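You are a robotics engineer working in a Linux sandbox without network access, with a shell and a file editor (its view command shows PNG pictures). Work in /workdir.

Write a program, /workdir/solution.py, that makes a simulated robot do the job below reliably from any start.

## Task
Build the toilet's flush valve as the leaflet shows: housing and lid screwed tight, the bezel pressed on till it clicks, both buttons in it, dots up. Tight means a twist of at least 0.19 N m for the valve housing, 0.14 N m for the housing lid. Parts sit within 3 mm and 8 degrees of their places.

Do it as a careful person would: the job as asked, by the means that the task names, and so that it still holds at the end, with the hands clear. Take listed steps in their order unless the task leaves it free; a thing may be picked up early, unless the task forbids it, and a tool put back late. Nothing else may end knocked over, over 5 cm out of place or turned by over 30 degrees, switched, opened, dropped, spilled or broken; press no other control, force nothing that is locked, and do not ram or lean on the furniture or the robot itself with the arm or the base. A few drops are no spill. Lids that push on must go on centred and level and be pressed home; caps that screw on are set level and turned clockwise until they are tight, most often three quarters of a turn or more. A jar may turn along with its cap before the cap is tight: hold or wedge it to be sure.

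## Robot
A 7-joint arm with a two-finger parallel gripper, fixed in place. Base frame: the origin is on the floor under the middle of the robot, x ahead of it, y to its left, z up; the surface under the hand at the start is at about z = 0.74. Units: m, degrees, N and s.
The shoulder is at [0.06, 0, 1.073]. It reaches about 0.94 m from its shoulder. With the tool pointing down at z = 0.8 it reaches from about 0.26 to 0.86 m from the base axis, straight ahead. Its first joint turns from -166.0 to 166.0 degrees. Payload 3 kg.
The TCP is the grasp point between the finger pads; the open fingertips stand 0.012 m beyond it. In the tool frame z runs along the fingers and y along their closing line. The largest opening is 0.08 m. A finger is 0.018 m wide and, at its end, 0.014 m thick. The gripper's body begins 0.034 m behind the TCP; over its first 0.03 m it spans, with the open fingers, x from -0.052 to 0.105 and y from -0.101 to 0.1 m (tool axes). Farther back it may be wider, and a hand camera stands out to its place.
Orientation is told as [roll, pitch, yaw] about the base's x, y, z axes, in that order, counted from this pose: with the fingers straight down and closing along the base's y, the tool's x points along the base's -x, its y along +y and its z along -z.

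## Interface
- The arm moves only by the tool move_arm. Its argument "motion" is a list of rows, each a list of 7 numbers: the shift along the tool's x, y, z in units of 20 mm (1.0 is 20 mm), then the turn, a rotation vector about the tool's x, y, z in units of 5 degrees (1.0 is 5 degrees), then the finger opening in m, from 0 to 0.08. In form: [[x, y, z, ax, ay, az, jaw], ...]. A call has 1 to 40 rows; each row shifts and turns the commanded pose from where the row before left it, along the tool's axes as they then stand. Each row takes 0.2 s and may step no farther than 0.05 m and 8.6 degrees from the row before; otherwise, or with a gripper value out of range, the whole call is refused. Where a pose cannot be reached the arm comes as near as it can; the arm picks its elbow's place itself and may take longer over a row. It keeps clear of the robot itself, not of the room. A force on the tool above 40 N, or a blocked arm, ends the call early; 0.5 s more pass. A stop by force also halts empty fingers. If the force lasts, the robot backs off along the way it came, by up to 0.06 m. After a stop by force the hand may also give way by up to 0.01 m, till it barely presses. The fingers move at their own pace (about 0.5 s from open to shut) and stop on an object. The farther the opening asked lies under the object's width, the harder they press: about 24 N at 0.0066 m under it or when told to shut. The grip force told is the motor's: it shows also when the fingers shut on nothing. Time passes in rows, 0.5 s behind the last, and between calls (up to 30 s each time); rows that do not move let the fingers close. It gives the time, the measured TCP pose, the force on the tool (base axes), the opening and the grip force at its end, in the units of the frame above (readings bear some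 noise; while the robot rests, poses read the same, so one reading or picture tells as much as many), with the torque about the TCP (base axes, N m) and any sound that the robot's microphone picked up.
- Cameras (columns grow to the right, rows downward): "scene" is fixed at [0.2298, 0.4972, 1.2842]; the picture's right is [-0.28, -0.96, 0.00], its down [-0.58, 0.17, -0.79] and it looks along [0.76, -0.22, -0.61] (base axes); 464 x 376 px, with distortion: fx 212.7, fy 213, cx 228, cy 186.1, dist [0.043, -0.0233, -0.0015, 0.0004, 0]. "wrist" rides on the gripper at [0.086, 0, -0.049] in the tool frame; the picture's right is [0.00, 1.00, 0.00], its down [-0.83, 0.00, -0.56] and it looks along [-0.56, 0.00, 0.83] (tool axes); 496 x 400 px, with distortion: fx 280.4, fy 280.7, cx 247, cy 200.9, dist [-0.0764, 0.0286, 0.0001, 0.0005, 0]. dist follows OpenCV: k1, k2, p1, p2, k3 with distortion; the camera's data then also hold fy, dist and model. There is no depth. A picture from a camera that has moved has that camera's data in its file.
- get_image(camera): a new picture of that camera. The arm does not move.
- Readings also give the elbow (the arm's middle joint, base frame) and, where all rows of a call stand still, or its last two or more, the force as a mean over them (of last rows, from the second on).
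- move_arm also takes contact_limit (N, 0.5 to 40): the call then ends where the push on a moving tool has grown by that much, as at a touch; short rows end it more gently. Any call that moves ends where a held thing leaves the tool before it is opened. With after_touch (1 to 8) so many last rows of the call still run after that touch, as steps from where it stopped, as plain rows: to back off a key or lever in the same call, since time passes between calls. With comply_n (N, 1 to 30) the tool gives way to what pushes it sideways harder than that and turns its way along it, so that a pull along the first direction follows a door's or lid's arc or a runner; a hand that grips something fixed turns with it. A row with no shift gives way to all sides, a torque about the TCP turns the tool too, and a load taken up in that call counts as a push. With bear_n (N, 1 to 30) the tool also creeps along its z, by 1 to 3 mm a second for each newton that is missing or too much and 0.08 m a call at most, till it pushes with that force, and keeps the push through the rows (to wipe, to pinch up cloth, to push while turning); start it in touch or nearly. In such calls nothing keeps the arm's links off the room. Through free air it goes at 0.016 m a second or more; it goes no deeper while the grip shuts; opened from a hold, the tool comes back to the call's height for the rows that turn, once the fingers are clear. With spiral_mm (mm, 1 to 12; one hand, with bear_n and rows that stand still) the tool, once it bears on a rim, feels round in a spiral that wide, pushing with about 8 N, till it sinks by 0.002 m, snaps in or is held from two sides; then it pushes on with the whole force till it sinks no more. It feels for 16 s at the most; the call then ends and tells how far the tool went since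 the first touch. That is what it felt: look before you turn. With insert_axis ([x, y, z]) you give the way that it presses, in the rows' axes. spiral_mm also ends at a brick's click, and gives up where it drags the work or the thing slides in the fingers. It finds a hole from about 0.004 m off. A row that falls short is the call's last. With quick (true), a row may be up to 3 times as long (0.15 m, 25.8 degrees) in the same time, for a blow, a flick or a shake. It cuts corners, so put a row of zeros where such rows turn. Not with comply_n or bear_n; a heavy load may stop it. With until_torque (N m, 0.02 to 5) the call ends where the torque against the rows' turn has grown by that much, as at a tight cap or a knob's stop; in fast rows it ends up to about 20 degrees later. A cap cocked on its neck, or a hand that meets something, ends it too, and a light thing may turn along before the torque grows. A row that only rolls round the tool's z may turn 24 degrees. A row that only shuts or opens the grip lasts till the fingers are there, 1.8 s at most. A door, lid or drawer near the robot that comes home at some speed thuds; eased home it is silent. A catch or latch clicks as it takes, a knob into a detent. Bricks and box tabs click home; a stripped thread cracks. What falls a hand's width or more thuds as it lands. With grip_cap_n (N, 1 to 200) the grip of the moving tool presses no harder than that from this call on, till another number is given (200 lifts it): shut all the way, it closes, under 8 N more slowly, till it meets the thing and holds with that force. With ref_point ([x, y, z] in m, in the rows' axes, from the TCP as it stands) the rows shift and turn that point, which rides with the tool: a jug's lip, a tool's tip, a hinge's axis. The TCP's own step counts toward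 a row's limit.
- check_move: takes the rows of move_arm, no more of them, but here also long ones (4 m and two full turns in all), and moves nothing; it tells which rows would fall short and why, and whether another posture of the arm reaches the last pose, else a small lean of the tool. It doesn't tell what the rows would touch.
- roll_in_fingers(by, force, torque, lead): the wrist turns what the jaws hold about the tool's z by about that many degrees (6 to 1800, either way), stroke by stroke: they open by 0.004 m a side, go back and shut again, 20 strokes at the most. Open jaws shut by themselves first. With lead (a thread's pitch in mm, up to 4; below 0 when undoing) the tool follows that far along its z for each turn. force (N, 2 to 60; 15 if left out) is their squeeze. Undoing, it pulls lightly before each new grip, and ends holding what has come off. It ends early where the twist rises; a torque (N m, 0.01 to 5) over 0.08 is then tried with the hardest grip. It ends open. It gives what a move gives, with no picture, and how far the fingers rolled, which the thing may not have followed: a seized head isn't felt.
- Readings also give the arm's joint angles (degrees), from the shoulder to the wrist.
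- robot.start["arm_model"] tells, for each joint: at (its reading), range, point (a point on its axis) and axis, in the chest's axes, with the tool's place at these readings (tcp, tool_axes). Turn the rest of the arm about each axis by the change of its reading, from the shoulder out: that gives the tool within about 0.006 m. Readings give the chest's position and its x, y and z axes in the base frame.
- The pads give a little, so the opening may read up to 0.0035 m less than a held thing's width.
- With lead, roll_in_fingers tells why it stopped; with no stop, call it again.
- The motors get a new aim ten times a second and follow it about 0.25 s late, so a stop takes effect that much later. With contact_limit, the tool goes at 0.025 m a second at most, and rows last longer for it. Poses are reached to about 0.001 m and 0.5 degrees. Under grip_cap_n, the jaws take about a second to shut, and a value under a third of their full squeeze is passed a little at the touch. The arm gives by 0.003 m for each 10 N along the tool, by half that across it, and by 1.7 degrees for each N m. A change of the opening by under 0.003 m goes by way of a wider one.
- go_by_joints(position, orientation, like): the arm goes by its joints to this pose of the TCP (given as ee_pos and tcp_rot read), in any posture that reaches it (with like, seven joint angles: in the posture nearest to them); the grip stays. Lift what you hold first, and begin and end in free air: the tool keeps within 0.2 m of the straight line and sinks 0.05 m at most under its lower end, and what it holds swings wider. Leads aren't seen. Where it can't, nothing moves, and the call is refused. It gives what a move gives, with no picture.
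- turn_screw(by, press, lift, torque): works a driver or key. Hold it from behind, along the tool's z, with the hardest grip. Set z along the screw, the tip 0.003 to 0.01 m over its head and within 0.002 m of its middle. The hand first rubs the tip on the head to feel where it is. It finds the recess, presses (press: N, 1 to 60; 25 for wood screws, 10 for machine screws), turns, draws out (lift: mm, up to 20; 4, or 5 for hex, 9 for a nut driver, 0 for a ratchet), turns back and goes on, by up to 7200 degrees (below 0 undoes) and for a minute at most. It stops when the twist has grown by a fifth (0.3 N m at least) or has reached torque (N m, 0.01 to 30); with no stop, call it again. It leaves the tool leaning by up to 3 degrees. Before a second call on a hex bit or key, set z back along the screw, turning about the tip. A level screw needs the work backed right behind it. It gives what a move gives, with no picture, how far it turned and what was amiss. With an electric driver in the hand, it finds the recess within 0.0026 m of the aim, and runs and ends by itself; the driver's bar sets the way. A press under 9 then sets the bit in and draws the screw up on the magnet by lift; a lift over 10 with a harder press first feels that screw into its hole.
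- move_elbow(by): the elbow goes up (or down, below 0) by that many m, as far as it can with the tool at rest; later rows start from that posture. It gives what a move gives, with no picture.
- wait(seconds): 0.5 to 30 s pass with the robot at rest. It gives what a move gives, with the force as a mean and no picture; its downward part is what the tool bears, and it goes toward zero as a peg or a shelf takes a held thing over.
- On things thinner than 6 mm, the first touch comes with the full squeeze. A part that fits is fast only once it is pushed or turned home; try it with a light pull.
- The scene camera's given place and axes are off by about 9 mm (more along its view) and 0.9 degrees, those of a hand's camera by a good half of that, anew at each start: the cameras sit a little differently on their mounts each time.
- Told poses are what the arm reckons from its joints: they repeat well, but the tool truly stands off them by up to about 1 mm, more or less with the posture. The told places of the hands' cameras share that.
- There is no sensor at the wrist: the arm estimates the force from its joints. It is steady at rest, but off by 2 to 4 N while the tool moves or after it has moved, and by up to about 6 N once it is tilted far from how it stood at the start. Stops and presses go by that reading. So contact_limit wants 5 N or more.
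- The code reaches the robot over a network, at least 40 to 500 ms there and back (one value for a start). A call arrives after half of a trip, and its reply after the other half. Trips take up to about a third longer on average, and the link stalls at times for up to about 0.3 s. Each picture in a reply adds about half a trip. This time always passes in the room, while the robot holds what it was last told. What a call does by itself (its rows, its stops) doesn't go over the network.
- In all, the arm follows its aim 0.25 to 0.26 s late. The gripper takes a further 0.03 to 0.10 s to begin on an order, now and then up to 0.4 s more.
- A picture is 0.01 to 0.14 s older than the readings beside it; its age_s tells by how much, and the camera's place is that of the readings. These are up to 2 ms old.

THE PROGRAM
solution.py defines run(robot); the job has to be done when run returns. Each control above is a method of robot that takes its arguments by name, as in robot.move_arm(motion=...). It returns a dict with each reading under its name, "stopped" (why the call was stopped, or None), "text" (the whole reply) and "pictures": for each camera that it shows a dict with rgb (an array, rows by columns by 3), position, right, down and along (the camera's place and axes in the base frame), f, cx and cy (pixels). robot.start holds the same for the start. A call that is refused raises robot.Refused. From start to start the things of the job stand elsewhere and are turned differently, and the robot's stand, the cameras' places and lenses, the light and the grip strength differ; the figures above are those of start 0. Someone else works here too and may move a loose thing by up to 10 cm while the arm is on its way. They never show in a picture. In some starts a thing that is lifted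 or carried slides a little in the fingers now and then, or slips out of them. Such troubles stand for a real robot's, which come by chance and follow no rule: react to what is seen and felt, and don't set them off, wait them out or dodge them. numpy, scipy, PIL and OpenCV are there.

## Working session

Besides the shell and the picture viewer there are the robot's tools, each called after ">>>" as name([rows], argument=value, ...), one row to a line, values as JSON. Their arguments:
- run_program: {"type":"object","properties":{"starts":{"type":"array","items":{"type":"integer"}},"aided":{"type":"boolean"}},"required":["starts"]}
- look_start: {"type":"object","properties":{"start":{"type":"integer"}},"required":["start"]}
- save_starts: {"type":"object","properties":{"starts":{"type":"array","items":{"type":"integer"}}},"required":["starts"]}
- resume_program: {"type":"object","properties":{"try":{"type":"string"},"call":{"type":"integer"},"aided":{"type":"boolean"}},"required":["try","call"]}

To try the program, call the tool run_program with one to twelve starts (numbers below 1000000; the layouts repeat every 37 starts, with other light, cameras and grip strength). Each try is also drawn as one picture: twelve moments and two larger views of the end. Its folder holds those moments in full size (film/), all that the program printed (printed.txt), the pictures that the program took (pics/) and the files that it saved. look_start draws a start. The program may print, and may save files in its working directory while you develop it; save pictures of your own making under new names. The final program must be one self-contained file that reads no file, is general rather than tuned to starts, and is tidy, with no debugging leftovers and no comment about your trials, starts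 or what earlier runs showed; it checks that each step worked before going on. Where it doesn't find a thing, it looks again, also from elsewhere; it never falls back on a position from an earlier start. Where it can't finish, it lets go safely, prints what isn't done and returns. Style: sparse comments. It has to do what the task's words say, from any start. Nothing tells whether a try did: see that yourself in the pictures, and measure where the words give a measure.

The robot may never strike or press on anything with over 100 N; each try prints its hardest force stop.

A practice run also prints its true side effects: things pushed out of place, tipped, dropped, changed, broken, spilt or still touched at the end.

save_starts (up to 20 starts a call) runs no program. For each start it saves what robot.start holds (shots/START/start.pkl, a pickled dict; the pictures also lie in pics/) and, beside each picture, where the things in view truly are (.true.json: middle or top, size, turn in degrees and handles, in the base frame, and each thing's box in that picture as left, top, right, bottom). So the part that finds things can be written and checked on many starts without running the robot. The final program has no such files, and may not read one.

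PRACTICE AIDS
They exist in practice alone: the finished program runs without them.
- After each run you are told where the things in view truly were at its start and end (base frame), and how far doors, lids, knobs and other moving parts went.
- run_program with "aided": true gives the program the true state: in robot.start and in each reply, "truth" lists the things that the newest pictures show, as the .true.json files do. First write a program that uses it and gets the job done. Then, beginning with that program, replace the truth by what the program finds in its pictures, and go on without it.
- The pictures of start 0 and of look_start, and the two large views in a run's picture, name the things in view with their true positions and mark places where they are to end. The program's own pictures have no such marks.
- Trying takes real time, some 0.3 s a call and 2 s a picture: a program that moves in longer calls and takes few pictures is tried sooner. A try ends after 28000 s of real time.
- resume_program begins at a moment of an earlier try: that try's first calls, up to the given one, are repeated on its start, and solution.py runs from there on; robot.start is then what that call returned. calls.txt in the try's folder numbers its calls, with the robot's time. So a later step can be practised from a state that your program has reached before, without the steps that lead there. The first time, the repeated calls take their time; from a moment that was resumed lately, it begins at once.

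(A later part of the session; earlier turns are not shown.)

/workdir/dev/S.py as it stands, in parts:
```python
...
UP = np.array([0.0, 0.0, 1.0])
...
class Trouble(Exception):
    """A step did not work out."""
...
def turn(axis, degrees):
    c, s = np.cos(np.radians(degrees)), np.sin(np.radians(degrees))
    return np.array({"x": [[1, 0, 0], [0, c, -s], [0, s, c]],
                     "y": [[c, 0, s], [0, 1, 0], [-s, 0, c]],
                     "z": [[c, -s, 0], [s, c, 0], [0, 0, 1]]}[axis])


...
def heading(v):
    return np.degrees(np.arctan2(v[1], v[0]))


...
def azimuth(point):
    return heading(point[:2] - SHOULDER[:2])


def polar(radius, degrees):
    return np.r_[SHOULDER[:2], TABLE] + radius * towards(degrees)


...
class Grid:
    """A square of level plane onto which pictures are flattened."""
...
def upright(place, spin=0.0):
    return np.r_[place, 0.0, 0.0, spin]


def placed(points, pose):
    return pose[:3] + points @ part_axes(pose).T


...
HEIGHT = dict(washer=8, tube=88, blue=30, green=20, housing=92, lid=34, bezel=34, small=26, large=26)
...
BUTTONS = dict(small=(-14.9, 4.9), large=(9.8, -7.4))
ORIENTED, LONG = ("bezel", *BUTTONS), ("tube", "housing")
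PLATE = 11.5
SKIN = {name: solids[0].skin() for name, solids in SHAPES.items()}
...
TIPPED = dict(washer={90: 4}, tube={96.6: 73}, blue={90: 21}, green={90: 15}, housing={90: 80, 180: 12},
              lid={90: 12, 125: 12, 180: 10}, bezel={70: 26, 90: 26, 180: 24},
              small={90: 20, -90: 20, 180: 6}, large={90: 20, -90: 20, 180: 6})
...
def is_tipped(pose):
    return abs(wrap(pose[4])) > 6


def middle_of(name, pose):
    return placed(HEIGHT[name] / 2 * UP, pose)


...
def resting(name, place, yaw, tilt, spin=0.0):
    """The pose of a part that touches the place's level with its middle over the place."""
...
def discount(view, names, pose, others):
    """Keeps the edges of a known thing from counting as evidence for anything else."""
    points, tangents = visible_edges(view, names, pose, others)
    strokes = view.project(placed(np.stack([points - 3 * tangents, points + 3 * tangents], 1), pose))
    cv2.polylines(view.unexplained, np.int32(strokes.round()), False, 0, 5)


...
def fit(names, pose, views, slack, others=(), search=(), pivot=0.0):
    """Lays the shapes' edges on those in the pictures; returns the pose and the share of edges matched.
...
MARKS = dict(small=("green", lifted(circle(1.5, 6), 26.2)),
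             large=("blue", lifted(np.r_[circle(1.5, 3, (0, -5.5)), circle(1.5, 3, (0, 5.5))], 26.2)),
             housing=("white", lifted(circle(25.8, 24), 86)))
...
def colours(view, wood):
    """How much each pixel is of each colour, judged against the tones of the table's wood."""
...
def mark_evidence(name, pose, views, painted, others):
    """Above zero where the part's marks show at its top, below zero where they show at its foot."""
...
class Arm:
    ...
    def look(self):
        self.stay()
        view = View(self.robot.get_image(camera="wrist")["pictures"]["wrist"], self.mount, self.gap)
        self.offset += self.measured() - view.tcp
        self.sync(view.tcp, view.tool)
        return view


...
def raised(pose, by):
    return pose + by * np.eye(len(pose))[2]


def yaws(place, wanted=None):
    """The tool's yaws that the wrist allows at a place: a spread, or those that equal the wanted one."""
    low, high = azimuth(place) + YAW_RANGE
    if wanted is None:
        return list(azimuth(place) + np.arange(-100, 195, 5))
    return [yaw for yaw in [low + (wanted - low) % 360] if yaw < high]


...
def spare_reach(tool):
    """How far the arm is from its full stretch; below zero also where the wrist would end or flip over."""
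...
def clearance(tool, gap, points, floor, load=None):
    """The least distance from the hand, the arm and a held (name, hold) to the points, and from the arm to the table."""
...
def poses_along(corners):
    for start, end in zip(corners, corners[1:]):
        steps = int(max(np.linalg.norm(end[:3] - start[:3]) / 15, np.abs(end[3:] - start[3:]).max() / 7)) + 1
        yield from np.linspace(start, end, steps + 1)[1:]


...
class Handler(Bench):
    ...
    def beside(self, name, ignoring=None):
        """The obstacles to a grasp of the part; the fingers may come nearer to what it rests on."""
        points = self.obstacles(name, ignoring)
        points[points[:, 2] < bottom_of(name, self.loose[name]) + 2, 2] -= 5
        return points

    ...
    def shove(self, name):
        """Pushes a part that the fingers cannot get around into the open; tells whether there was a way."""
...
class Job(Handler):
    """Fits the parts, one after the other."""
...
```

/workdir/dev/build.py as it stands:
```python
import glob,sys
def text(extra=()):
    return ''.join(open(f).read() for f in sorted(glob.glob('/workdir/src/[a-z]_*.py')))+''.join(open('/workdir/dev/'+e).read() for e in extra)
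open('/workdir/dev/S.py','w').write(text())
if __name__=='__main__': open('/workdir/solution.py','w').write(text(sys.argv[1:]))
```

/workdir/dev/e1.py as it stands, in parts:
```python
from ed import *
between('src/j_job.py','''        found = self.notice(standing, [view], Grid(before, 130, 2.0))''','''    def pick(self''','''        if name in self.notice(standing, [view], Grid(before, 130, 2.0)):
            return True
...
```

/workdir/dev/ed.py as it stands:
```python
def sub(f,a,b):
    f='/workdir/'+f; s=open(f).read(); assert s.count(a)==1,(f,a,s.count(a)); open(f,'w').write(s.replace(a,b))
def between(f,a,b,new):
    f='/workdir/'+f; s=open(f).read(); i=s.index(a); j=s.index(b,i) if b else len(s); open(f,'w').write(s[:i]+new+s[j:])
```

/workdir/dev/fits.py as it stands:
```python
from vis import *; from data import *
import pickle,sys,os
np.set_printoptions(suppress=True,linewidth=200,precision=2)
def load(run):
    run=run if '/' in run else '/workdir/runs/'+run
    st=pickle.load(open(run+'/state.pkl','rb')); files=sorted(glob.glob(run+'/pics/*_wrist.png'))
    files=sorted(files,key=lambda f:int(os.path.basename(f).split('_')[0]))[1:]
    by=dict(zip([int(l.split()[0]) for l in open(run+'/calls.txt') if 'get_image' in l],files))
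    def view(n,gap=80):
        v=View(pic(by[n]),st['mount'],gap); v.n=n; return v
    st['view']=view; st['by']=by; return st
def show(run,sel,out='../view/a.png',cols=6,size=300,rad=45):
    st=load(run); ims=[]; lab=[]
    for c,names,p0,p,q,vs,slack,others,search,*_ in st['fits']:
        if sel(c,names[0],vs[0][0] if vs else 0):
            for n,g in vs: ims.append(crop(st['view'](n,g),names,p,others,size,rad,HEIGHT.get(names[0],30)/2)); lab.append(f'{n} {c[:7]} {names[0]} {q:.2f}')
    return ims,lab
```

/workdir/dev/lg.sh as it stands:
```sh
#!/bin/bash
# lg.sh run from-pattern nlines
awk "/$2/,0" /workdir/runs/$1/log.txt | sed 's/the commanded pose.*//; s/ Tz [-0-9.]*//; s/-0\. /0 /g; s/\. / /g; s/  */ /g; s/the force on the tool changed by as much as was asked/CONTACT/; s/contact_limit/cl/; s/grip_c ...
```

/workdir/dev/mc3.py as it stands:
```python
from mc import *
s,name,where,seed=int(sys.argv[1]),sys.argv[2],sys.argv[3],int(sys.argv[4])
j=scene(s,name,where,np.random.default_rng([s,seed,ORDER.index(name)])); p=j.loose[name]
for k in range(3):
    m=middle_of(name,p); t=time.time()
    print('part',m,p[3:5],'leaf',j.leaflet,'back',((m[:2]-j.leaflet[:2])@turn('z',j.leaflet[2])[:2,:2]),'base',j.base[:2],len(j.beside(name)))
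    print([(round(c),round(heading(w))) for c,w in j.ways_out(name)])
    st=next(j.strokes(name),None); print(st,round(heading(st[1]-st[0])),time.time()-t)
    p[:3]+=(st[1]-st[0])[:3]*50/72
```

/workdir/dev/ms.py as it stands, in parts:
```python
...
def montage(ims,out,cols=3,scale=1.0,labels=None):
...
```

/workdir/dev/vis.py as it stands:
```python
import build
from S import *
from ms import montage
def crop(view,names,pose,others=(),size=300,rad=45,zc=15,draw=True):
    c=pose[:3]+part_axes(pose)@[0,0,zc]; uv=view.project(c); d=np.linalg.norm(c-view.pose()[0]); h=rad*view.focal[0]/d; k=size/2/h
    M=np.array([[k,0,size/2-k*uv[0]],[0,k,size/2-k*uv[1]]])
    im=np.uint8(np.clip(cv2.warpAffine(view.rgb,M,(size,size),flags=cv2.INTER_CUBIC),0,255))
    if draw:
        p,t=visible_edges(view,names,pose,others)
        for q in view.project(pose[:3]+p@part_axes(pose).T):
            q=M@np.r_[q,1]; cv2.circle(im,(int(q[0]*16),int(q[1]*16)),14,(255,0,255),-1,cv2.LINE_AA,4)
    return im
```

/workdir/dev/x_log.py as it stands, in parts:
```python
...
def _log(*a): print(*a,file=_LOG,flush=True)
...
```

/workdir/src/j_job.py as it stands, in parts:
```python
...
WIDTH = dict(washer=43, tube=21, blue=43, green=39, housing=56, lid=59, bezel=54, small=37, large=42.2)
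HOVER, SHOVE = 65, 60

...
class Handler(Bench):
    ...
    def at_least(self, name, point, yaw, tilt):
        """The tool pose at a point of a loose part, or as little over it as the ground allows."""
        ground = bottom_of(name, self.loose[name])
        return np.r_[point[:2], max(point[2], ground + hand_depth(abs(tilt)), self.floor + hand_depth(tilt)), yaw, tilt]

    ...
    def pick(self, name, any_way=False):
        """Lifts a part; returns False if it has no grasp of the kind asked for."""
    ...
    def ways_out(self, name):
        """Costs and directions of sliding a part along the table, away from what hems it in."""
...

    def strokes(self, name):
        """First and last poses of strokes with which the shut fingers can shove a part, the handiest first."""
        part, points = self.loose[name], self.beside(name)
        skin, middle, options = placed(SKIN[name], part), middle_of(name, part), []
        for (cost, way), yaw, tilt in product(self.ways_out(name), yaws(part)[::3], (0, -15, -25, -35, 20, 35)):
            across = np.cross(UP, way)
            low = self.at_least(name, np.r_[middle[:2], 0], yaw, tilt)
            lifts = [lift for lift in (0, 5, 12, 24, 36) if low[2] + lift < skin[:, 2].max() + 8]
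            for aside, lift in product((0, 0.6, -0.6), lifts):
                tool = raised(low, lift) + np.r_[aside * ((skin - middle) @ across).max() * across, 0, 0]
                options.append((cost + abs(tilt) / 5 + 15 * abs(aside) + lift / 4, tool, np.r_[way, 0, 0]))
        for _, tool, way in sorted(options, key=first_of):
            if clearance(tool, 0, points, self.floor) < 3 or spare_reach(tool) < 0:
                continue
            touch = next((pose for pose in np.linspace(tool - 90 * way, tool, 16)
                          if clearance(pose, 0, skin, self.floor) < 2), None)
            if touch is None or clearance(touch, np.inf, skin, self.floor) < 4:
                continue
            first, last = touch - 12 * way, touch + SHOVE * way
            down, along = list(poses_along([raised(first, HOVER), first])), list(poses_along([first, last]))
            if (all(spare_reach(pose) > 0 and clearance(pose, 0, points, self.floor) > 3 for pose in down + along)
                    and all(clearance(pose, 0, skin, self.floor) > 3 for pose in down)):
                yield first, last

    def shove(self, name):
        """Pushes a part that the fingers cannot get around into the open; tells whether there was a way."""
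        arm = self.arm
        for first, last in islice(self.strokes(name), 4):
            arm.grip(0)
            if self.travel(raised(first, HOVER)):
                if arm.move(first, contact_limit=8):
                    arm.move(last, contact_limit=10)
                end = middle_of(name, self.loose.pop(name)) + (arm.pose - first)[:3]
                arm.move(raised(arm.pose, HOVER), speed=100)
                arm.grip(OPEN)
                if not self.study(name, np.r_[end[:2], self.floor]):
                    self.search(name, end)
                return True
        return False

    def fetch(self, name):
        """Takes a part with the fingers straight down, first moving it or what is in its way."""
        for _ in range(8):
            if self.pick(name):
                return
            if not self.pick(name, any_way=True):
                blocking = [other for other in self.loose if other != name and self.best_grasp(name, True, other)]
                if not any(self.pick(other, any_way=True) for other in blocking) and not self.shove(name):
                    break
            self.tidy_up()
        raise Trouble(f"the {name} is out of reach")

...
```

```bash
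cd /workdir/dev; pkill -f mc.py; cat /tmp/l.txt; cat > mkres.py <<'E'
# mkres.py RUN [code]: dev build that goes on from the end state of RUN
import pickle,sys,subprocess,numpy as np
st=pickle.load(open(f'/workdir/runs/{sys.argv[1]}/state.pkl','rb'))
def r(v): return '{'+','.join(f'{k!r}:{r(x)}' for k,x in v.items())+'}' if isinstance(v,dict) else f'np.array({np.array(v).tolist()})'
code=f'''

def _sv(s):
    s.arm.mount[:]={r(st['mount'])}; s.floor={float(st['floor'])}; s.wood={r(st['wood'])}; s.base={r(st['base'])}; s.leaflet={r(st['leaflet'])}
    s.loose={r(st['loose'])}; s.built={r(st['built'])}
    s.table=Grid(polar(550,azimuth(s.base)),700,2.0); s.bare=np.float32(s.table.xy[...,0]>330); s.arm.look()
    {sys.argv[2] if len(sys.argv)>2 else 'pass'}
Job.survey=_sv
_add=Job.add
Job.add=lambda s,n: None if n in s.built else _add(s,n)
'''
open('/workdir/dev/x_res.py','w').write(code)
E
tail -4 ../runs/027_start37/calls.txt | cut -c1-200; tail -4 ../runs/027_start48/calls.txt | cut -c1-200; tail -8 ../runs/027_start37/log.txt | cut -c1-200;  tail -6 ../runs/027_start48/log.txt | cut -c1-200
```

```text
   12 housing l 0 sss [ 194. -144.   28.] [96. 90.] r 241.0 az -46.0 R 843.0 97s
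   15 housing l 0 sss [ 94. 140.  28.] [299.  90.] r 169.0 az -1.0 R 865.0 79s
housing l {'g': 24, 'sg': 9, 'ssg': 2, 'sss': 2}
310 608.4 s move_arm
311 609.3 s move_arm
312 609.5 s get_image
313 644.2 s move_arm
579 1246.9 s move_arm
580 1248.0 s move_arm
581 1248.5 s get_image
582 1285.9 s move_arm
    grasp 0 [770. -91. 770. -15.   0.] True [  0.   0. 360.]
> pick housing 
> pick housing {'any_way': True}
!! trouble the housing is out of reach
!! trouble the housing is out of reach
> withdraw 
  #313 t=644 mv20  [ 495.1  111.8 1069.5] [-0. -0. 14.] F [-0. -1.  0.] Tz 0.04 gap 80.0 0.1 
end cpu 303.813431418
> pick small {'any_way': True}
!! trouble the small is out of reach
!! trouble the small is out of reach
> withdraw 
  #582 t=1286 mv31  [ 488.8  133.8 1069.7] [ 0. -0. 17.] F [0. 0. 2.] Tz -0.05 gap 80.0 0.0 
end cpu 339.880556684
```

```bash
cd /workdir/dev; cat > x_exp.py <<'E'

def _strokes(s,name):
    first=np.array([858,102,800.5,-5,-20.]); last=first+[-55,5,0,0,0]
    _log('clear',clearance(first,0,s.beside(name),s.floor),clearance(first,0,placed(SKIN[name],s.loose[name]),s.floor))
    yield first,last
Job.strokes=_strokes
def _add1(s,n):
    if n=='housing': s.shove(n); raise Trouble('end')
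Job.add=_add1
E
python3 mkres.py 027_start37; python3 build.py x_log.py x_res.py x_exp.py
```

```text
(no output)
```

>>> resume_program(try="027_start37", call=312)

```text
start 37: the program ran to its end; ended at 663 s after 21 calls; force stops 0; side effects: none; picture: runs/028_start37/film.png
truly, at the start (base frame, m): seal washer middle [0.584, 0.014, 0.744], turned 7.0 degrees; overflow tube middle [0.637, 0.313, 0.784], turned -166.0 degrees; blue float middle [0.546, 0.518, 0.755], turned -157.0 degrees; green float middle [0.557, 0.272, 0.75], turned -138.0 degrees; large flush button middle [0.777, -0.094, 0.753], turned -15.0 degrees; small flush button middle [0.639, 0.376, 0.753], turned -132.0 degrees; valve housing middle [0.778, -0.008, 0.786], turned 154.0 degrees; housing lid middle [0.783, 0.217, 0.757], turned 145.0 degrees; button bezel middle [0.775, 0.363, 0.757], turned 35.0 degrees
truly, at the end (base frame, m): seal washer middle [0.65, 0.15, 0.774], turned 5.0 degrees; overflow tube middle [0.65, 0.15, 0.822], turned -165.0 degrees; blue float middle [0.65, 0.15, 0.798], turned -160.0 degrees; green float middle [0.65, 0.15, 0.823], turned -137.0 degrees; large flush button middle [0.777, -0.094, 0.753], turned -15.0 degrees; small flush button middle [0.639, 0.376, 0.753], turned -132.0 degrees; valve housing middle [0.799, 0.105, 0.767], turned -2.0 degrees; housing lid middle [0.783, 0.217, 0.757], turned 145.0 degrees; button bezel middle [0.48, 0.392, 0.757], turned -25.0 degrees
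Stopped: end. Not fitted: housing, lid, bezel, small, large.
```

```bash
cd /workdir/dev; ./lg.sh 028_start37 "clear" 30 190
```

```text
clear 3.5511861159206184 1.4514698630964837
 #3 t=612 stay {'cap': 200} [820.2 163.7 899.7] [ 0 -5 -82.] F [ 0 -1 1.] gap 0.0 17.0 
 #4 t=616 mv12 [858.3 100.8 865.9] [ 0 -20 -5.] F [ 1 -2 -1.] gap 0.0 16.3 
 #5 t=619 mv2 {'cl': 8} [857.8 100.4 800.2] [ 0 -20 -5.] F [ 0 -2 1.] gap 0.0 16.8 
 #6 t=622 mv2 {'cl': 10} [815.9 103.2 807.1] [ 0 -21 -5.] F [0 -1 1.] gap 0.0 17.2 stopped in row 2: CONTACT; 
 #7 t=623 mv4 [816 103.9 871.9] [ 0 -21 -5.] F [ 1 -2 0.] gap 0.0 17.3 
 #8 t=625 stay {'cap': 200} [816.2 103.7 871.8] [ 0 -21 -5.] F [ 0 -2 -0.] gap 79.8 0.0 
> study housing 
 #9 t=628 mv12 [777.5 164.3 899.3] [ 0 -5 -82.] F [ 1 -2 1.] gap 79.8 0.1 
 #12 t=633 mv14 [724.6 94.2 900 ] [ 0 -5 8.] F [ 1 0 -0.] gap 79.8 0.1 
 #15 t=637 mv14 [794.2 41.5 900 ] [ 0 -5 98.] F [ 1 -1 -0.] gap 79.8 0.0 
 #18 t=642 mv16 [822.4 108.1 998 ] [ 0 15 -172.] F [ 0 -2 -1.] gap 79.8 0.1 
 leads [798 104.]
 made out q=0.32 [799 105 768.] [89 90 0.]
 made out q=0.09 [783 108 768.] [268 90 -0.]
 studied housing True (array([798.7, 105.4, 768.3]), array([89., 90., 0.])) truth []
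> withdraw 
 #21 t=663 mv27 [ 495.9 110.2 1071.2] [ 0 0 14.] F [ 1 -1 1.] gap 79.8 0.2 
end cpu 14.573886821
```

```bash
cd /workdir/dev; python3 - <<'E'
from ed import *
between('src/j_job.py',"    def strokes(self, name):","    def shove(self, name):",'''    def strokes(self, name):
        """First and last poses of strokes with which the shut fingers can shove a part, the handiest first."""
        part, points = self.loose[name], self.beside(name)
        skin, middle, options = placed(SKIN[name], part), middle_of(name, part), []
        for (cost, way), yaw, tilt in product(self.ways_out(name), yaws(part)[::3], (0, -15, -25, -35, 20, 35)):
            along, across, _ = ((skin - middle) @ turn("z", heading(way))).T
            low, top = self.at_least(name, middle - 99 * UP, yaw, tilt)[2], skin[:, 2].max()
            for share, z in product((0, 0.6, -0.6), (low, low + 5, top - 8, top + 5)):
                met = (skin[:, 2] > z - 9) & (np.abs(across - share * across.max()) < 10)
                if z >= low and met.any():
                    xy = middle + (along[met].min() - 12) * way + share * across.max() * np.cross(UP, way)
                    options.append((cost + abs(tilt) / 5 + 15 * abs(share) + (z - low) / 6,
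                                    np.r_[xy[:2], z, yaw, tilt], np.r_[way, 0, 0]))
        for _, first, way in sorted(options, key=first_of):
            if spare_reach(first) < 0 or clearance(first, 0, points, self.floor) < 2:
                continue
            for _ in range(5):
                first = first - 5 * way * (clearance(first, 0, skin, self.floor) < 2)
            down, on = (list(poses_along([first, end])) for end in (raised(first, HOVER), first + SHOVE * way))
            if (clearance(first + 8 * way, np.inf, skin, self.floor) > 2
                    and all(clearance(pose, 0, skin, self.floor) > 1 for pose in [first] + down)
                    and all(spare_reach(pose) > 0 and clearance(pose, 0, points, self.floor) > 2
                            for pose in [first] + down + on)):
                yield first, on[-1]

''')
sub('src/j_job.py',"HOVER, SHOVE = 65, 60","HOVER, SHOVE = 65, 70")
sub('src/j_job.py',"for _ in range(8):\n            if self.pick(name):","for _ in range(10):\n            if self.pick(name):")
sub('dev/mc.py',"*50/72","*45/70")
E
python3 mkres.py 027_start37; python3 build.py x_log.py x_res.py;  export OMP_NUM_THREADS=1; python3 mc3.py 12 housing l 0 & python3 mc3.py 15 housing l 0; wait
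```

```text
part [519. 706. 768.] [299.  90.] leaf [508. 776.  43.] back [-40. -59.] base [425. 566.] 3784
[(-46, -120), (-49, -100), (-52, -80), (-45, -60), (-37, -40)]
(array([485., 766., 801.,  35., -35.]), array([497., 697., 801.,  35., -35.])) -80 3.02131986618042
part [528. 658. 768.] [299.  90.] leaf [508. 776.  43.] back [ -67. -100.] base [425. 566.] 3784
[(-52, -80), (-54, -60), (-46, -40), (-38, -20)]
(array([486., 730., 788.,  62., -15.]), array([521., 669., 788.,  62., -15.])) -60 1.3345775604248047
part [552. 616. 768.] [299.  90.] leaf [508. 776.  43.] back [ -78. -147.] base [425. 566.] 3784
[(-39, 100), (-47, 120), (-53, 140), (-45, 160), (-60, -80), (-57, -60), (-49, -40), (-42, -20)]
(array([513., 683., 762., 179.,  20.]), array([548., 623., 762., 179.,  20.])) -60 1.97200345993042
part [893. -43. 768.] [96. 90.] leaf [904.  84.   9.] back [ -31. -124.] base [700. 101.] 3784
[(-37, 100), (-45, 120), (-52, 140), (-57, 160), (-59, 180), (-59, -160), (-56, -140), (-51, -120), (-44, -100)]
(array([925., -43., 801.,  -1., -25.]), array([855., -43., 801.,  -1., -25.])) 180 2.3244118690490723
part [844. -43. 768.] [96. 90.] leaf [904.  84.   9.] back [ -79. -116.] base [700. 101.] 3784
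[(-38, 60), (-45, 80), (-53, 100), (-59, 120), (-58, 140), (-61, 160), (-67, 180), (-67, -160), (-67, -140), (-67, -120), (-60, -100), (-52, -80), (-44, -60), (-37, -40)]
(array([888., -43., 788., -16., -15.]), array([818., -43., 788., -16., -15.])) 180 4.011124134063721
part [796. -43. 768.] [96. 90.] leaf [904.  84.   9.] back [-127. -109.] base [700. 101.] 3784
[(-45, 0), (-45, 20), (-48, 40), (-54, 60), (-57, 80), (-54, 160), (-62, 180), (-67, -160), (-67, -140), (-67, -120), (-67, -100), (-67, -80), (-60, -60), (-53, -40), (-48, -20)]
(array([811.,  43., 760.,  28.,   0.]), array([799., -26., 760.,  28.,   0.])) -100 3.594320774078369
```

>>> resume_program(try="027_start37", call=312)

```text
start 37: the program ran to its end; ended at 1603 s after 441 calls; force stops 0; side effects: none; picture: runs/029_start37/film.png
truly, at the start (base frame, m): seal washer middle [0.584, 0.014, 0.744], turned 7.0 degrees; overflow tube middle [0.637, 0.313, 0.784], turned -166.0 degrees; blue float middle [0.546, 0.518, 0.755], turned -157.0 degrees; green float middle [0.557, 0.272, 0.75], turned -138.0 degrees; large flush button middle [0.777, -0.094, 0.753], turned -15.0 degrees; small flush button middle [0.639, 0.376, 0.753], turned -132.0 degrees; valve housing middle [0.778, -0.008, 0.786], turned 154.0 degrees; housing lid middle [0.783, 0.217, 0.757], turned 145.0 degrees; button bezel middle [0.775, 0.363, 0.757], turned 35.0 degrees
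truly, at the end (base frame, m): seal washer middle [0.65, 0.15, 0.774], turned 5.0 degrees; blue float middle [0.65, 0.15, 0.798], turned -160.0 degrees; green float middle [0.651, 0.149, 0.823], turned -137.0 degrees; large flush button middle [0.777, -0.094, 0.753], turned -15.0 degrees; small flush button middle [0.625, 0.229, 0.754], turned -90.0 degrees; valve housing middle [0.65, 0.15, 0.806], turned 42.0 degrees; housing lid middle [0.65, 0.15, 0.857], turned 144.0 degrees; button bezel middle [0.65, 0.15, 0.878], turned -94.0 degrees
#245 the small slipped out
#323 the small slipped out
#440 the small is not to be found
Stopped: the small is not to be found. Not fitted: small, large.
```

```bash
cd /workdir/dev; grep -n "^> \|!!\|studied\|grasp\|CONTACT\|changed" ../runs/029_start37/log.txt | sed -n '1,32p' | cut -c1-130; echo; awk '/#32[0-9] /,0' ../runs/029_start37/log.txt | grep -v "^  #\|fit@" | cut -c1-170 | head -70
```

```text
1:> add housing 
2:> tidy_up 
3:> put_on housing 
4:    grasp 2 [783. 217. 755.   7.   0.] True [ 0.  0. -7.]
5:    grasp 0 [480. 393. 772.  73.   0.] True [  0.   0. 262.]
6:    grasp 0 [636. 373. 770. 228.   0.] True [0. 0. 0.]
7:    grasp 0 [770. -91. 770. -15.   0.] True [  0.   0. 360.]
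8:> pick housing 
9:> pick housing {'any_way': True}
16:> study housing 
24:    studied housing True (array([752.2,  98.2, 768.3]), array([84., 90.,  0.])) truth []
25:> tidy_up 
26:> pick housing 
27:> pick housing {'any_way': True}
28:    grasp 65 [750.  78. 768.  84.   0.] False [ 0 90  0]
37:> tidy_up 
38:> set_down 
40:  #32 t=713 mv2 {'contact_limit': 7} [729.6 -23.4 768.3] [ 0. -0. 80.] F [ 0. -1.  0.] Tz 0.07 gap 54.5 22.8 stopped in row 2: 
43:> study housing 
51:    studied housing True (array([732. ,  -3.6, 768.3]), array([80., 90.,  0.])) truth []
52:> pick housing 
53:> pick housing {'any_way': True}
54:    grasp 9 [738.  30. 768.  80.  25.] True [0. 0. 0.]
67:> tidy_up 
68:> set_down 
69:    grasp 0 [733.  -4. 821.  30.   0.] True [ 0.  0. 50.]
78:  #64 t=773 mv2 {'contact_limit': 7} [734.7  -1.2 823.8] [  0. -59.  80.] F [ 0. -2.  1.] Tz 0.1 gap 54.8 23.2 stopped in row 2
81:> pick housing 
82:    grasp 0 [733.  -4. 821.  30.   0.] True [ 0.  0. 50.]
94:> insert housing 
115:> screw housing 
145:> inspect housing 

!! trouble the small slipped out
> tidy_up 
> search small 
    noticed
    leads [622. 225.] [380. 447.] [387. -15.] [425. -26.] [462. -37.] [398. -36.]
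    noticed
    made out q=0.23 [627. 215. 765.] [268. 180.  -0.]
    made out q=0.09 [374. 454. 748.] [90. 90.  0.]
> study small 
    leads [624. 226.]
    made out q=0.12 [629. 232. 759.] [ 68. -90.  -0.]
    made out q=0.12 [625. 215. 754.] [266. 180.  -0.]
    studied small False  truth []
> inspect small 
    noticed large[776.9 -93.3 -15.2]
    leads [624. 226.]
    noticed
    made out q=0.14 [621. 232. 759.] [ 90. -90.  -0.]
    noticed large[776.9 -93.  -15.1]
    leads [621. 226.] [ 704. -559.] [ 494. -404.] [ 479. -485.] [ 480. -404.]
    noticed
    made out q=0.33 [617. 235. 746.] [115. 181.  -0.]
    made out q=0.06 [ 489. -409.  754.] [ 53. 180.  -0.]
> study small 
    leads [622. 227.]
    made out q=0.14 [628. 232. 758.] [ 70. -83.  -0.]
    made out q=0.10 [622. 234. 759.] [ 85. -90.  -0.]
    studied small False  truth []
> study small 
    made out q=0.16 [652. 160. 909.] [309. 180.  -0.]
    studied small False  truth []
!! trouble the small is not to be found
> withdraw 
end cpu 342.493143254
```

```bash
cd /workdir/dev; python3 - <<'E'
from fits import *
st=load('029_start37'); ims=[];lab=[]
made=[f for f in st['fits'] if f[0]=='made' and f[1]==['small']]
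for f in made: print(f[2],f[3],round(f[4],2),f[5])
f=[f for f in made if len(f[5])>=4][-2]
P=upright([625,229,741.],-90)
for draw in (False,True):
  for k,g in f[5][:4]:
    ims.append(crop(st['view'](k,g),['small'],P,(),300,50,13,draw)); lab.append(f'{k}')
montage(ims,'../view/a.png',4,1.0,lab)
E
```

```text
[383.97 490.8  740.5 ] [376.12 474.82 748.1   79.56  90.     0.  ] 0.09 [(249, 79.8), (252, 79.8)]
[627.84 227.01 740.5 ] [632.78 228.4  777.19  45.89 182.56   0.  ] 0.21 [(252, 79.8), (249, 79.8), (255, 79.8)]
[625.75 224.15 740.5 ] [636.41 239.88 759.6  253.47  90.    -0.  ] 0.11 [(258, 79.8), (261, 79.8), (264, 79.8), (267, 79.8)]
[632.38 227.99 740.5 ] [641.71 239.15 759.46  59.94 -90.    -0.  ] 0.1 [(258, 79.8), (261, 79.8), (264, 79.8), (267, 79.8)]
[626.16 219.82 740.5 ] [625.33 208.3  778.67  49.39 165.59  -0.  ] 0.17 [(288, 79.8), (279, 79.8), (291, 79.8)]
[626.4  221.82 740.5 ] [634.29 237.82 758.43 247.23  75.21   0.  ] 0.15 [(303, 79.8), (306, 79.8), (309, 79.8), (312, 79.8)]
[627.43 210.75 740.5 ] [633.24 221.45 767.15 285.62 174.36  -0.  ] 0.13 [(303, 79.8), (306, 79.8), (309, 79.8), (312, 79.8)]
[622.5  225.38 740.5 ] [627.36 215.32 778.2  267.65 180.    -0.  ] 0.23 [(327, 80.0), (330, 80.0), (333, 80.0)]
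[379.94 446.92 740.5 ] [374.38 440.99 748.1   89.68  90.     0.  ] 0.09 [(327, 80.0), (330, 80.0)]
[623.98 225.6  740.5 ] [633.85 244.28 759.46  68.35 -90.    -0.  ] 0.12 [(336, 80.0), (339, 80.0), (342, 80.0), (345, 80.0)]
[627.36 215.32 740.5 ] [624.81 214.57 766.7  266.06 180.    -0.  ] 0.12 [(336, 80.0), (339, 80.0), (342, 80.0), (345, 80.0)]
[623.85 225.55 740.5 ] [620.61 245.46 759.46  89.93 -90.    -0.  ] 0.14 [(366, 80.0), (357, 80.0), (369, 80.0)]
[621.44 225.67 740.5 ] [616.52 235.17 758.52 114.62 180.56  -0.  ] 0.33 [(406, 80.0), (391, 80.0), (409, 80.0)]
[ 494.44 -404.28  740.5 ] [ 489.31 -409.47  766.7    53.31  180.     -0.  ] 0.06 [(415, 80.0), (412, 80.0), (385, 80.0)]
[622.38 227.28 740.5 ] [632.13 243.78 756.97  69.74 -83.41  -0.  ] 0.14 [(418, 80.0), (421, 80.0), (424, 80.0), (428, 80.0)]
[616.58 235.05 740.5 ] [623.56 246.5  759.46  84.75 -90.    -0.  ] 0.1 [(418, 80.0), (421, 80.0), (424, 80.0), (428, 80.0)]
[649.97 150.5  895.67] [652.17 159.9  921.87 308.74 180.    -0.  ] 0.16 [(431, 80.0), (434, 80.0), (437, 80.0), (440, 80.0)]Traceback (most recent call last):
  File "<stdin>", line 9, in <module>
  File "/workdir/dev/fits.py", line 10, in view
    v=View(pic(by[n]),st['mount'],gap); v.n=n; return v
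               ~~^^^
KeyError: 418
```

View /workdir/view/a.png

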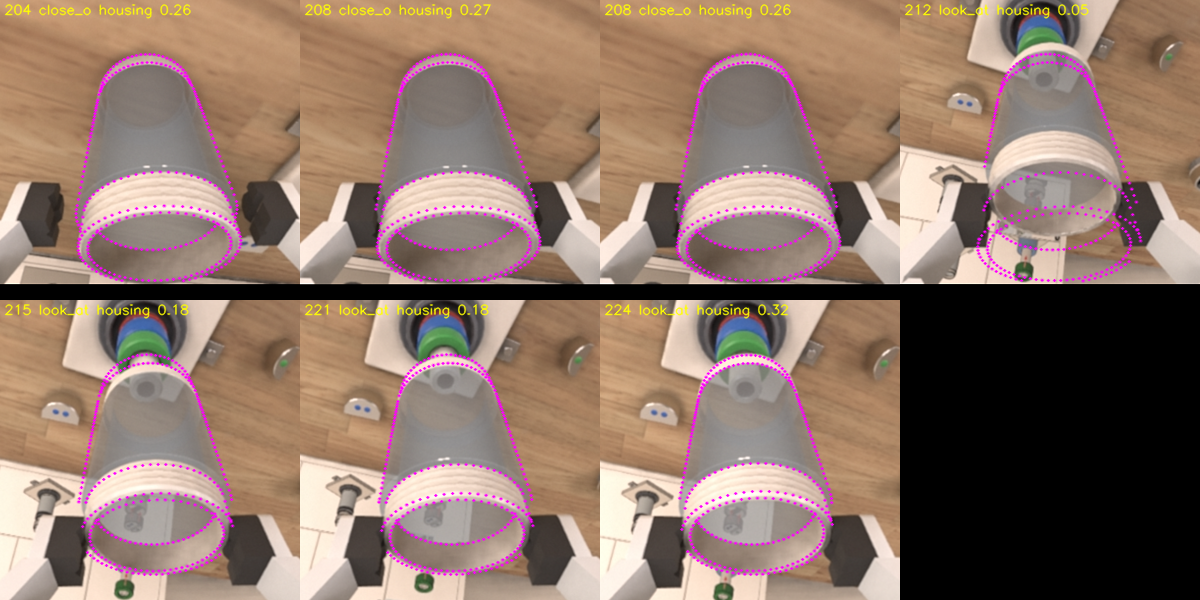

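```bash
cd /workdir/dev; head -3 ../runs/029_start37/calls.txt; tail -2 ../runs/029_start37/calls.txt; ls ../runs/029_start37/pics | head -4;  ls ../runs/029_start37/pics/*wrist.png | wc -l; grep -c get_image ../runs/029_start37/calls.txt; awk '$1>312' ../runs/029_start37/calls.txt | grep -c get_image; awk '/#22[0-9] /,/#246/' ../runs/029_start37/log.txt | cut -c1-170 | tail -32;  awk '/#26[7-9] /,/#324/' ../runs/029_start37/log.txt | grep -v "mv[0-9]*  " | cut -c1-170 | head -50
```

```text
1 1.1 s move_arm
2 1.3 s get_image
3 2.2 s move_arm
752 1591.0 s get_image
753 1603.1 s move_arm
350_wrist.json
350_wrist.png
352_wrist.json
352_wrist.png
109
190
108
    fit@slid #220 ['bezel'] d [-0.06  0.02  2.03 -0.   -0.01 -0.06] q=0.57
    fit@line_up #220 ['base'] d [ 0.62  0.11  0.   -0.   -0.   -0.  ] q=0.48
  #221 t=1050 mv1  [649.9 150.1 915.4] [-0. -0.  9.] F [-1.  0.  0.] Tz -0.11 gap 52.8 23.1 
  #222 t=1052 mv5 {'contact_limit': 12} [650.2 150.  891.9] [-0. -0.  9.] F [-2. -2.  7.] Tz -0.07 gap 52.8 22.7 heard: snap
  #223 t=1054 stay {'grip_cap_n': 200} [650.1 150.  891.9] [ 0. -0.  9.] F [ 0. -1.  1.] Tz -0.11 gap 66.7 0.1 
  #224 t=1056 mv3  [650.4 149.6 930.1] [ 0. -0.  9.] F [ 0. -2.  0.] Tz -0.01 gap 66.7 0.0 
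> inspect bezel 
  #225 t=1057 mv3  [650.4 149.6 929.9] [ 0. -0.  9.] F [ 1. -1. -0.] Tz -0.02 gap 66.7 0.0 
  #228 t=1062 mv15  [650.5 149.9 930.5] [ -0.   0. 108.] F [ 1. -1.  0.] Tz -0.16 gap 66.7 0.2 
    fit@inspect #230 ['bezel'] d [ 0.02  0.1   0.17 -0.   -0.   -3.8 ] q=0.49
> add small 
> tidy_up 
> put_on small 
    grasp 0 [770. -92. 770. -15.   0.] True [  0.   0. 360.]
> pick small 
    grasp 0 [636. 373. 770.  48.   0.] True [  0.   0. 180.]
  #231 t=1064 stay {'grip_cap_n': 200} [650.5 150.  930.4] [ -0.   0. 108.] F [ 0. -2.  0.] Tz -0.12 gap 52.8 0.0 
  #232 t=1067 mv12  [635.1 371.4 834.6] [ 0.  0. 48.] F [ 1. -2.  2.] Tz -0.05 gap 52.8 0.1 
    noticed small[639.6 376.5 227.2]
  #235 t=1070 mv1  [636.3 372.2 823.4] [-0.  0. 47.] F [ 0. -1.  0.] Tz -0.05 gap 52.8 0.1 
  #236 t=1072 mv2 {'contact_limit': 12} [636.4 373.  768.6] [-0.  0. 47.] F [ 0. -2.  0.] Tz 0.06 gap 52.8 0.1 
    fit@close_on #238 ['small'] d [ 0.28  0.32  0.    0.   -0.    0.34] q=0.42
  #239 t=1074 mv1 {'contact_limit': 12} [636.4 372.8 768.8] [ 0.  0. 47.] F [ 0. -2.  0.] Tz 0.0 gap 52.8 0.2 
  #240 t=1076 stay {'grip_cap_n': 200} [636.7 372.7 768.8] [ 0.  0. 47.] F [ 0. -1.  0.] Tz -0.01 gap 36.2 23.0 
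    fit@close_on #242 ['small'] d [-0.22 -0.22  0.27  0.   -0.    0.06] q=0.49
    fit@close_on #242 ['small'] d [-0.22 -0.22  0.27  0.   -0.    0.06] q=0.49
  #243 t=1078 mv2  [636.5 372.7 786.8] [-0. -0. 47.] F [ 1. -2. -1.] Tz 0.07 gap 36.2 22.9 
> insert small 
  #244 t=1082 mv18  [642.9 304.4 947. ] [ 0.  0. 86.] F [ 1. -2.  1.] Tz -0.21 gap 0.0 13.2 stopped in row 14: the held thing left the tool; the commanded pose is now the
!! trouble the small slipped out
> tidy_up 
  #246 t=1085 stay {'grip_cap_n': 200} [641.1 307.3 946.4] [ 0.  0. 86.] F [ 0. -2.  0.] Tz -0.08 gap 79.8 0.1 
    fit@inspect #273 ['small'] d [ 0.11  0.78 -9.69 -0.    0.   -0.4 ] q=0.25
    fit@inspect #273 ['small'] d [ 0.16  0.12 -7.15 -0.   -0.   -4.7 ] q=0.08
    noticed large[776.9 -93.3 -15. ]
    leads [ 307. -188.] [626. 220.]
    noticed
    made out q=0.17 [627. 211. 766.] [ 49. 166.  -0.]
> study small 
    leads [626. 222.]
    made out q=0.15 [629. 226. 762.] [247.  75.   0.]
    made out q=0.13 [634. 220. 754.] [286. 174.  -0.]
    studied small True (array([629.4, 226.2, 761.7]), array([247.,  75.,   0.])) truth []
> put_on small 
    grasp 0 [770. -91. 770. -15.   0.] True [0. 0. 0.]
> pick small 
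> pick small {'any_way': True}
    grasp 71 [629. 226. 768.  67.  15.] False [180  90   0]
  #313 t=1278 stay {'grip_cap_n': 200} [606.7 267.9 900. ] [  0.  -5. -70.] F [-0. -2. -0.] Tz -0.04 gap 50.8 0.0 
    noticed
    fit@see_again #316 ['small'] d [ 0.01  0.42  0.   -0.6  -0.    0.  ] q=0.18
  #318 t=1288 mv2 {'contact_limit': 12} [629.  225.6 768.2] [ 0. 15. 67.] F [ 0. -1.  3.] Tz -0.01 gap 50.5 0.0 
  #319 t=1290 stay {'grip_cap_n': 200} [629.7 227.8 769.8] [ 0. 15. 67.] F [2. 1. 4.] Tz -0.14 gap 32.2 22.9 
!! trouble the small slipped out
> tidy_up 
  #324 t=1295 stay {'grip_cap_n': 200} [627.8 224.3 779.3] [-0. 15. 67.] F [-0. -1.  0.] Tz -0.09 gap 80.0 0.0 
```

```bash
cd /workdir/dev; python3 - <<'E'
from ed import *
sub('dev/fits.py',"    by=dict(zip([int(l.split()[0]) for l in open(run+'/calls.txt') if 'get_image' in l],files))",
"""    calls=open(run+'/calls.txt').read().split('\\n')[:-1]; off=len(calls)-st['joints'][-1][0] if 'joints' in st and sum('get_image' in l for l in calls)>len(files)+3 else 0
    by=dict(zip([int(l.split()[0])-off for l in calls if 'get_image' in l][::-1],files[::-1]))""")
E
python3 - <<'E'
from fits import *
st=load('029_start37'); ims=[];lab=[]
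for ks in ((258,261,264,267),(418,421,424,428)):
  for k in ks:
    ims.append(crop(st['view'](k,80),['small'],upright([625,229,741.],-90),(),300,50,13,False)); lab.append(f'{k}')
montage(ims,'../view/a.png',4,1.0,lab)
E
```

```text
(no output)
```

View /workdir/view/a.png

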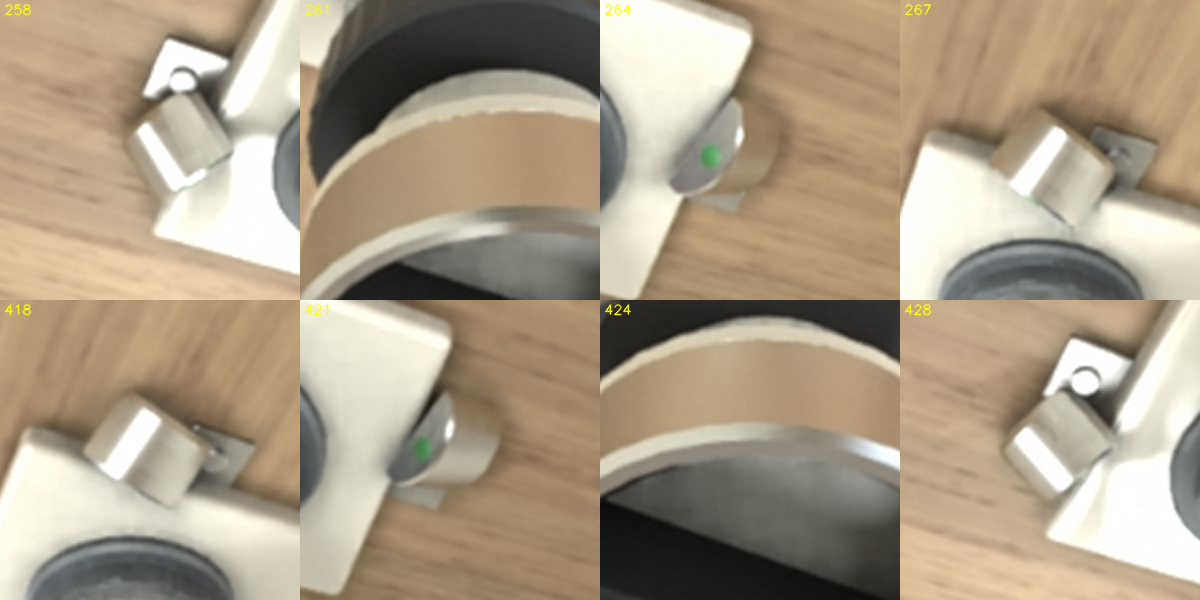

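```bash
cd /workdir/dev; cat > r1.py <<'E'
from fits import *
import time
def fit_fallen2(name, places, views, wood, others):
    painted, pivot = [colours(view, wood) for view in views], HEIGHT[name] / 2
    def rated(pose, slack, scan):
        pose, match = fit([name], pose, views, slack, others, scan, pivot)
        return match + (0.2 * mark_evidence(name, pose, views, painted, others) if name in MARKS else 0), match, pose
    def best(tries, count):
        return sorted(tries, key=first_of, reverse=True)[:count]
    tries = best([rated(resting(name, place, yaw, tilt), (max(8, HEIGHT[name] / 3), 8, 0, 10, 0, 0), (0, 1, 3))
                  for place in places for tilt in (0, *TIPPED[name])
                  for yaw in range(0, 360, 20 if tilt % 180 or name in ORIENTED else 360)], 6)
    tries = best(tries + [rated(pose, (3, 3, 0, 4, 0, 0), (0, 1)) for _, _, pose in tries], 6)
    if len(places) > 1:
        leaning = tries + [(0, 0, resting(name, place + 6 * UP, yaw, tilt)) for place in places[:-1]
                           for yaw in range(0, 360, 45) for tilt in (15, 35) if name not in LONG]
        if name in BUTTONS:
            leaning += [(0, 0, resting(name, places[0] + UP, yaw, tilt, spin)) for yaw in range(0, 360, 30) for tilt in (-70,-110,70,110) for spin in (0,)] if EXTRA else []
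        roll=20*(name in BUTTONS)
        for k,(slack, scan) in enumerate((((4, 4, 9, 5, 16, 0), (0, 2, 4)), ((5, 5, 2, 12, 4, 0), (0, 1, 3)), ((2, 4, 5, 4, 4, roll), (1, 2, 5))) * 2):
            leaning = best([rated(pose, slack, scan) for _, _, pose in leaning], 8)
        tries = best(tries + [found for found in leaning if found[0] > 1.15 * tries[0][0]], 1)
    _, match, pose = tries[0]
    return match, pose if is_tipped(pose) else upright(pose[:3], pose[3] + pose[5])
st=load('029_start37'); ims=[];lab=[]
others=[('base',st['base'])]+list(st['built'].items())
for EXTRA in (0,1):
 for ks,pl in (((258,261,264,267),(625.75,224.15)),((336,339,342,345),(624,225.6)),((418,421,424,428),(622.4,227.3))):
  V=[st['view'](k,80) for k in ks]
  for v in V: discount(v,['base','plate'],st['base'],st['built'].items())
  p=np.r_[pl,740.5]; t=time.time(); q,pose=fit_fallen2('small',[p,p+PLATE*UP],V,st['wood'],others); print(round(q,2),middle_of('small',pose),pose[3:],round(time.time()-t))
  if ks[0]!=336:
    for v in V: ims.append(crop(v,['small'],pose,others,300,50,13)); lab.append(f'{v.n}')
montage(ims,'../view/a.png',4,0.8,lab)
E
python3 r1.py
```

```text
0.1 [631.49 227.85 759.6 ] [251.84  90.    -0.  ] 25
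0.12 [629.15 232.13 759.46] [ 68.37 -90.    -0.  ] 24
0.15 [627.06 230.26 757.42] [ 69.55 -76.59  -7.69] 16
0.1 [631.49 227.85 759.6 ] [251.84  90.    -0.  ] 24
0.12 [629.15 232.13 759.46] [ 68.37 -90.    -0.  ] 26
0.15 [627.06 230.26 757.42] [ 69.55 -76.59  -7.69] 27
```

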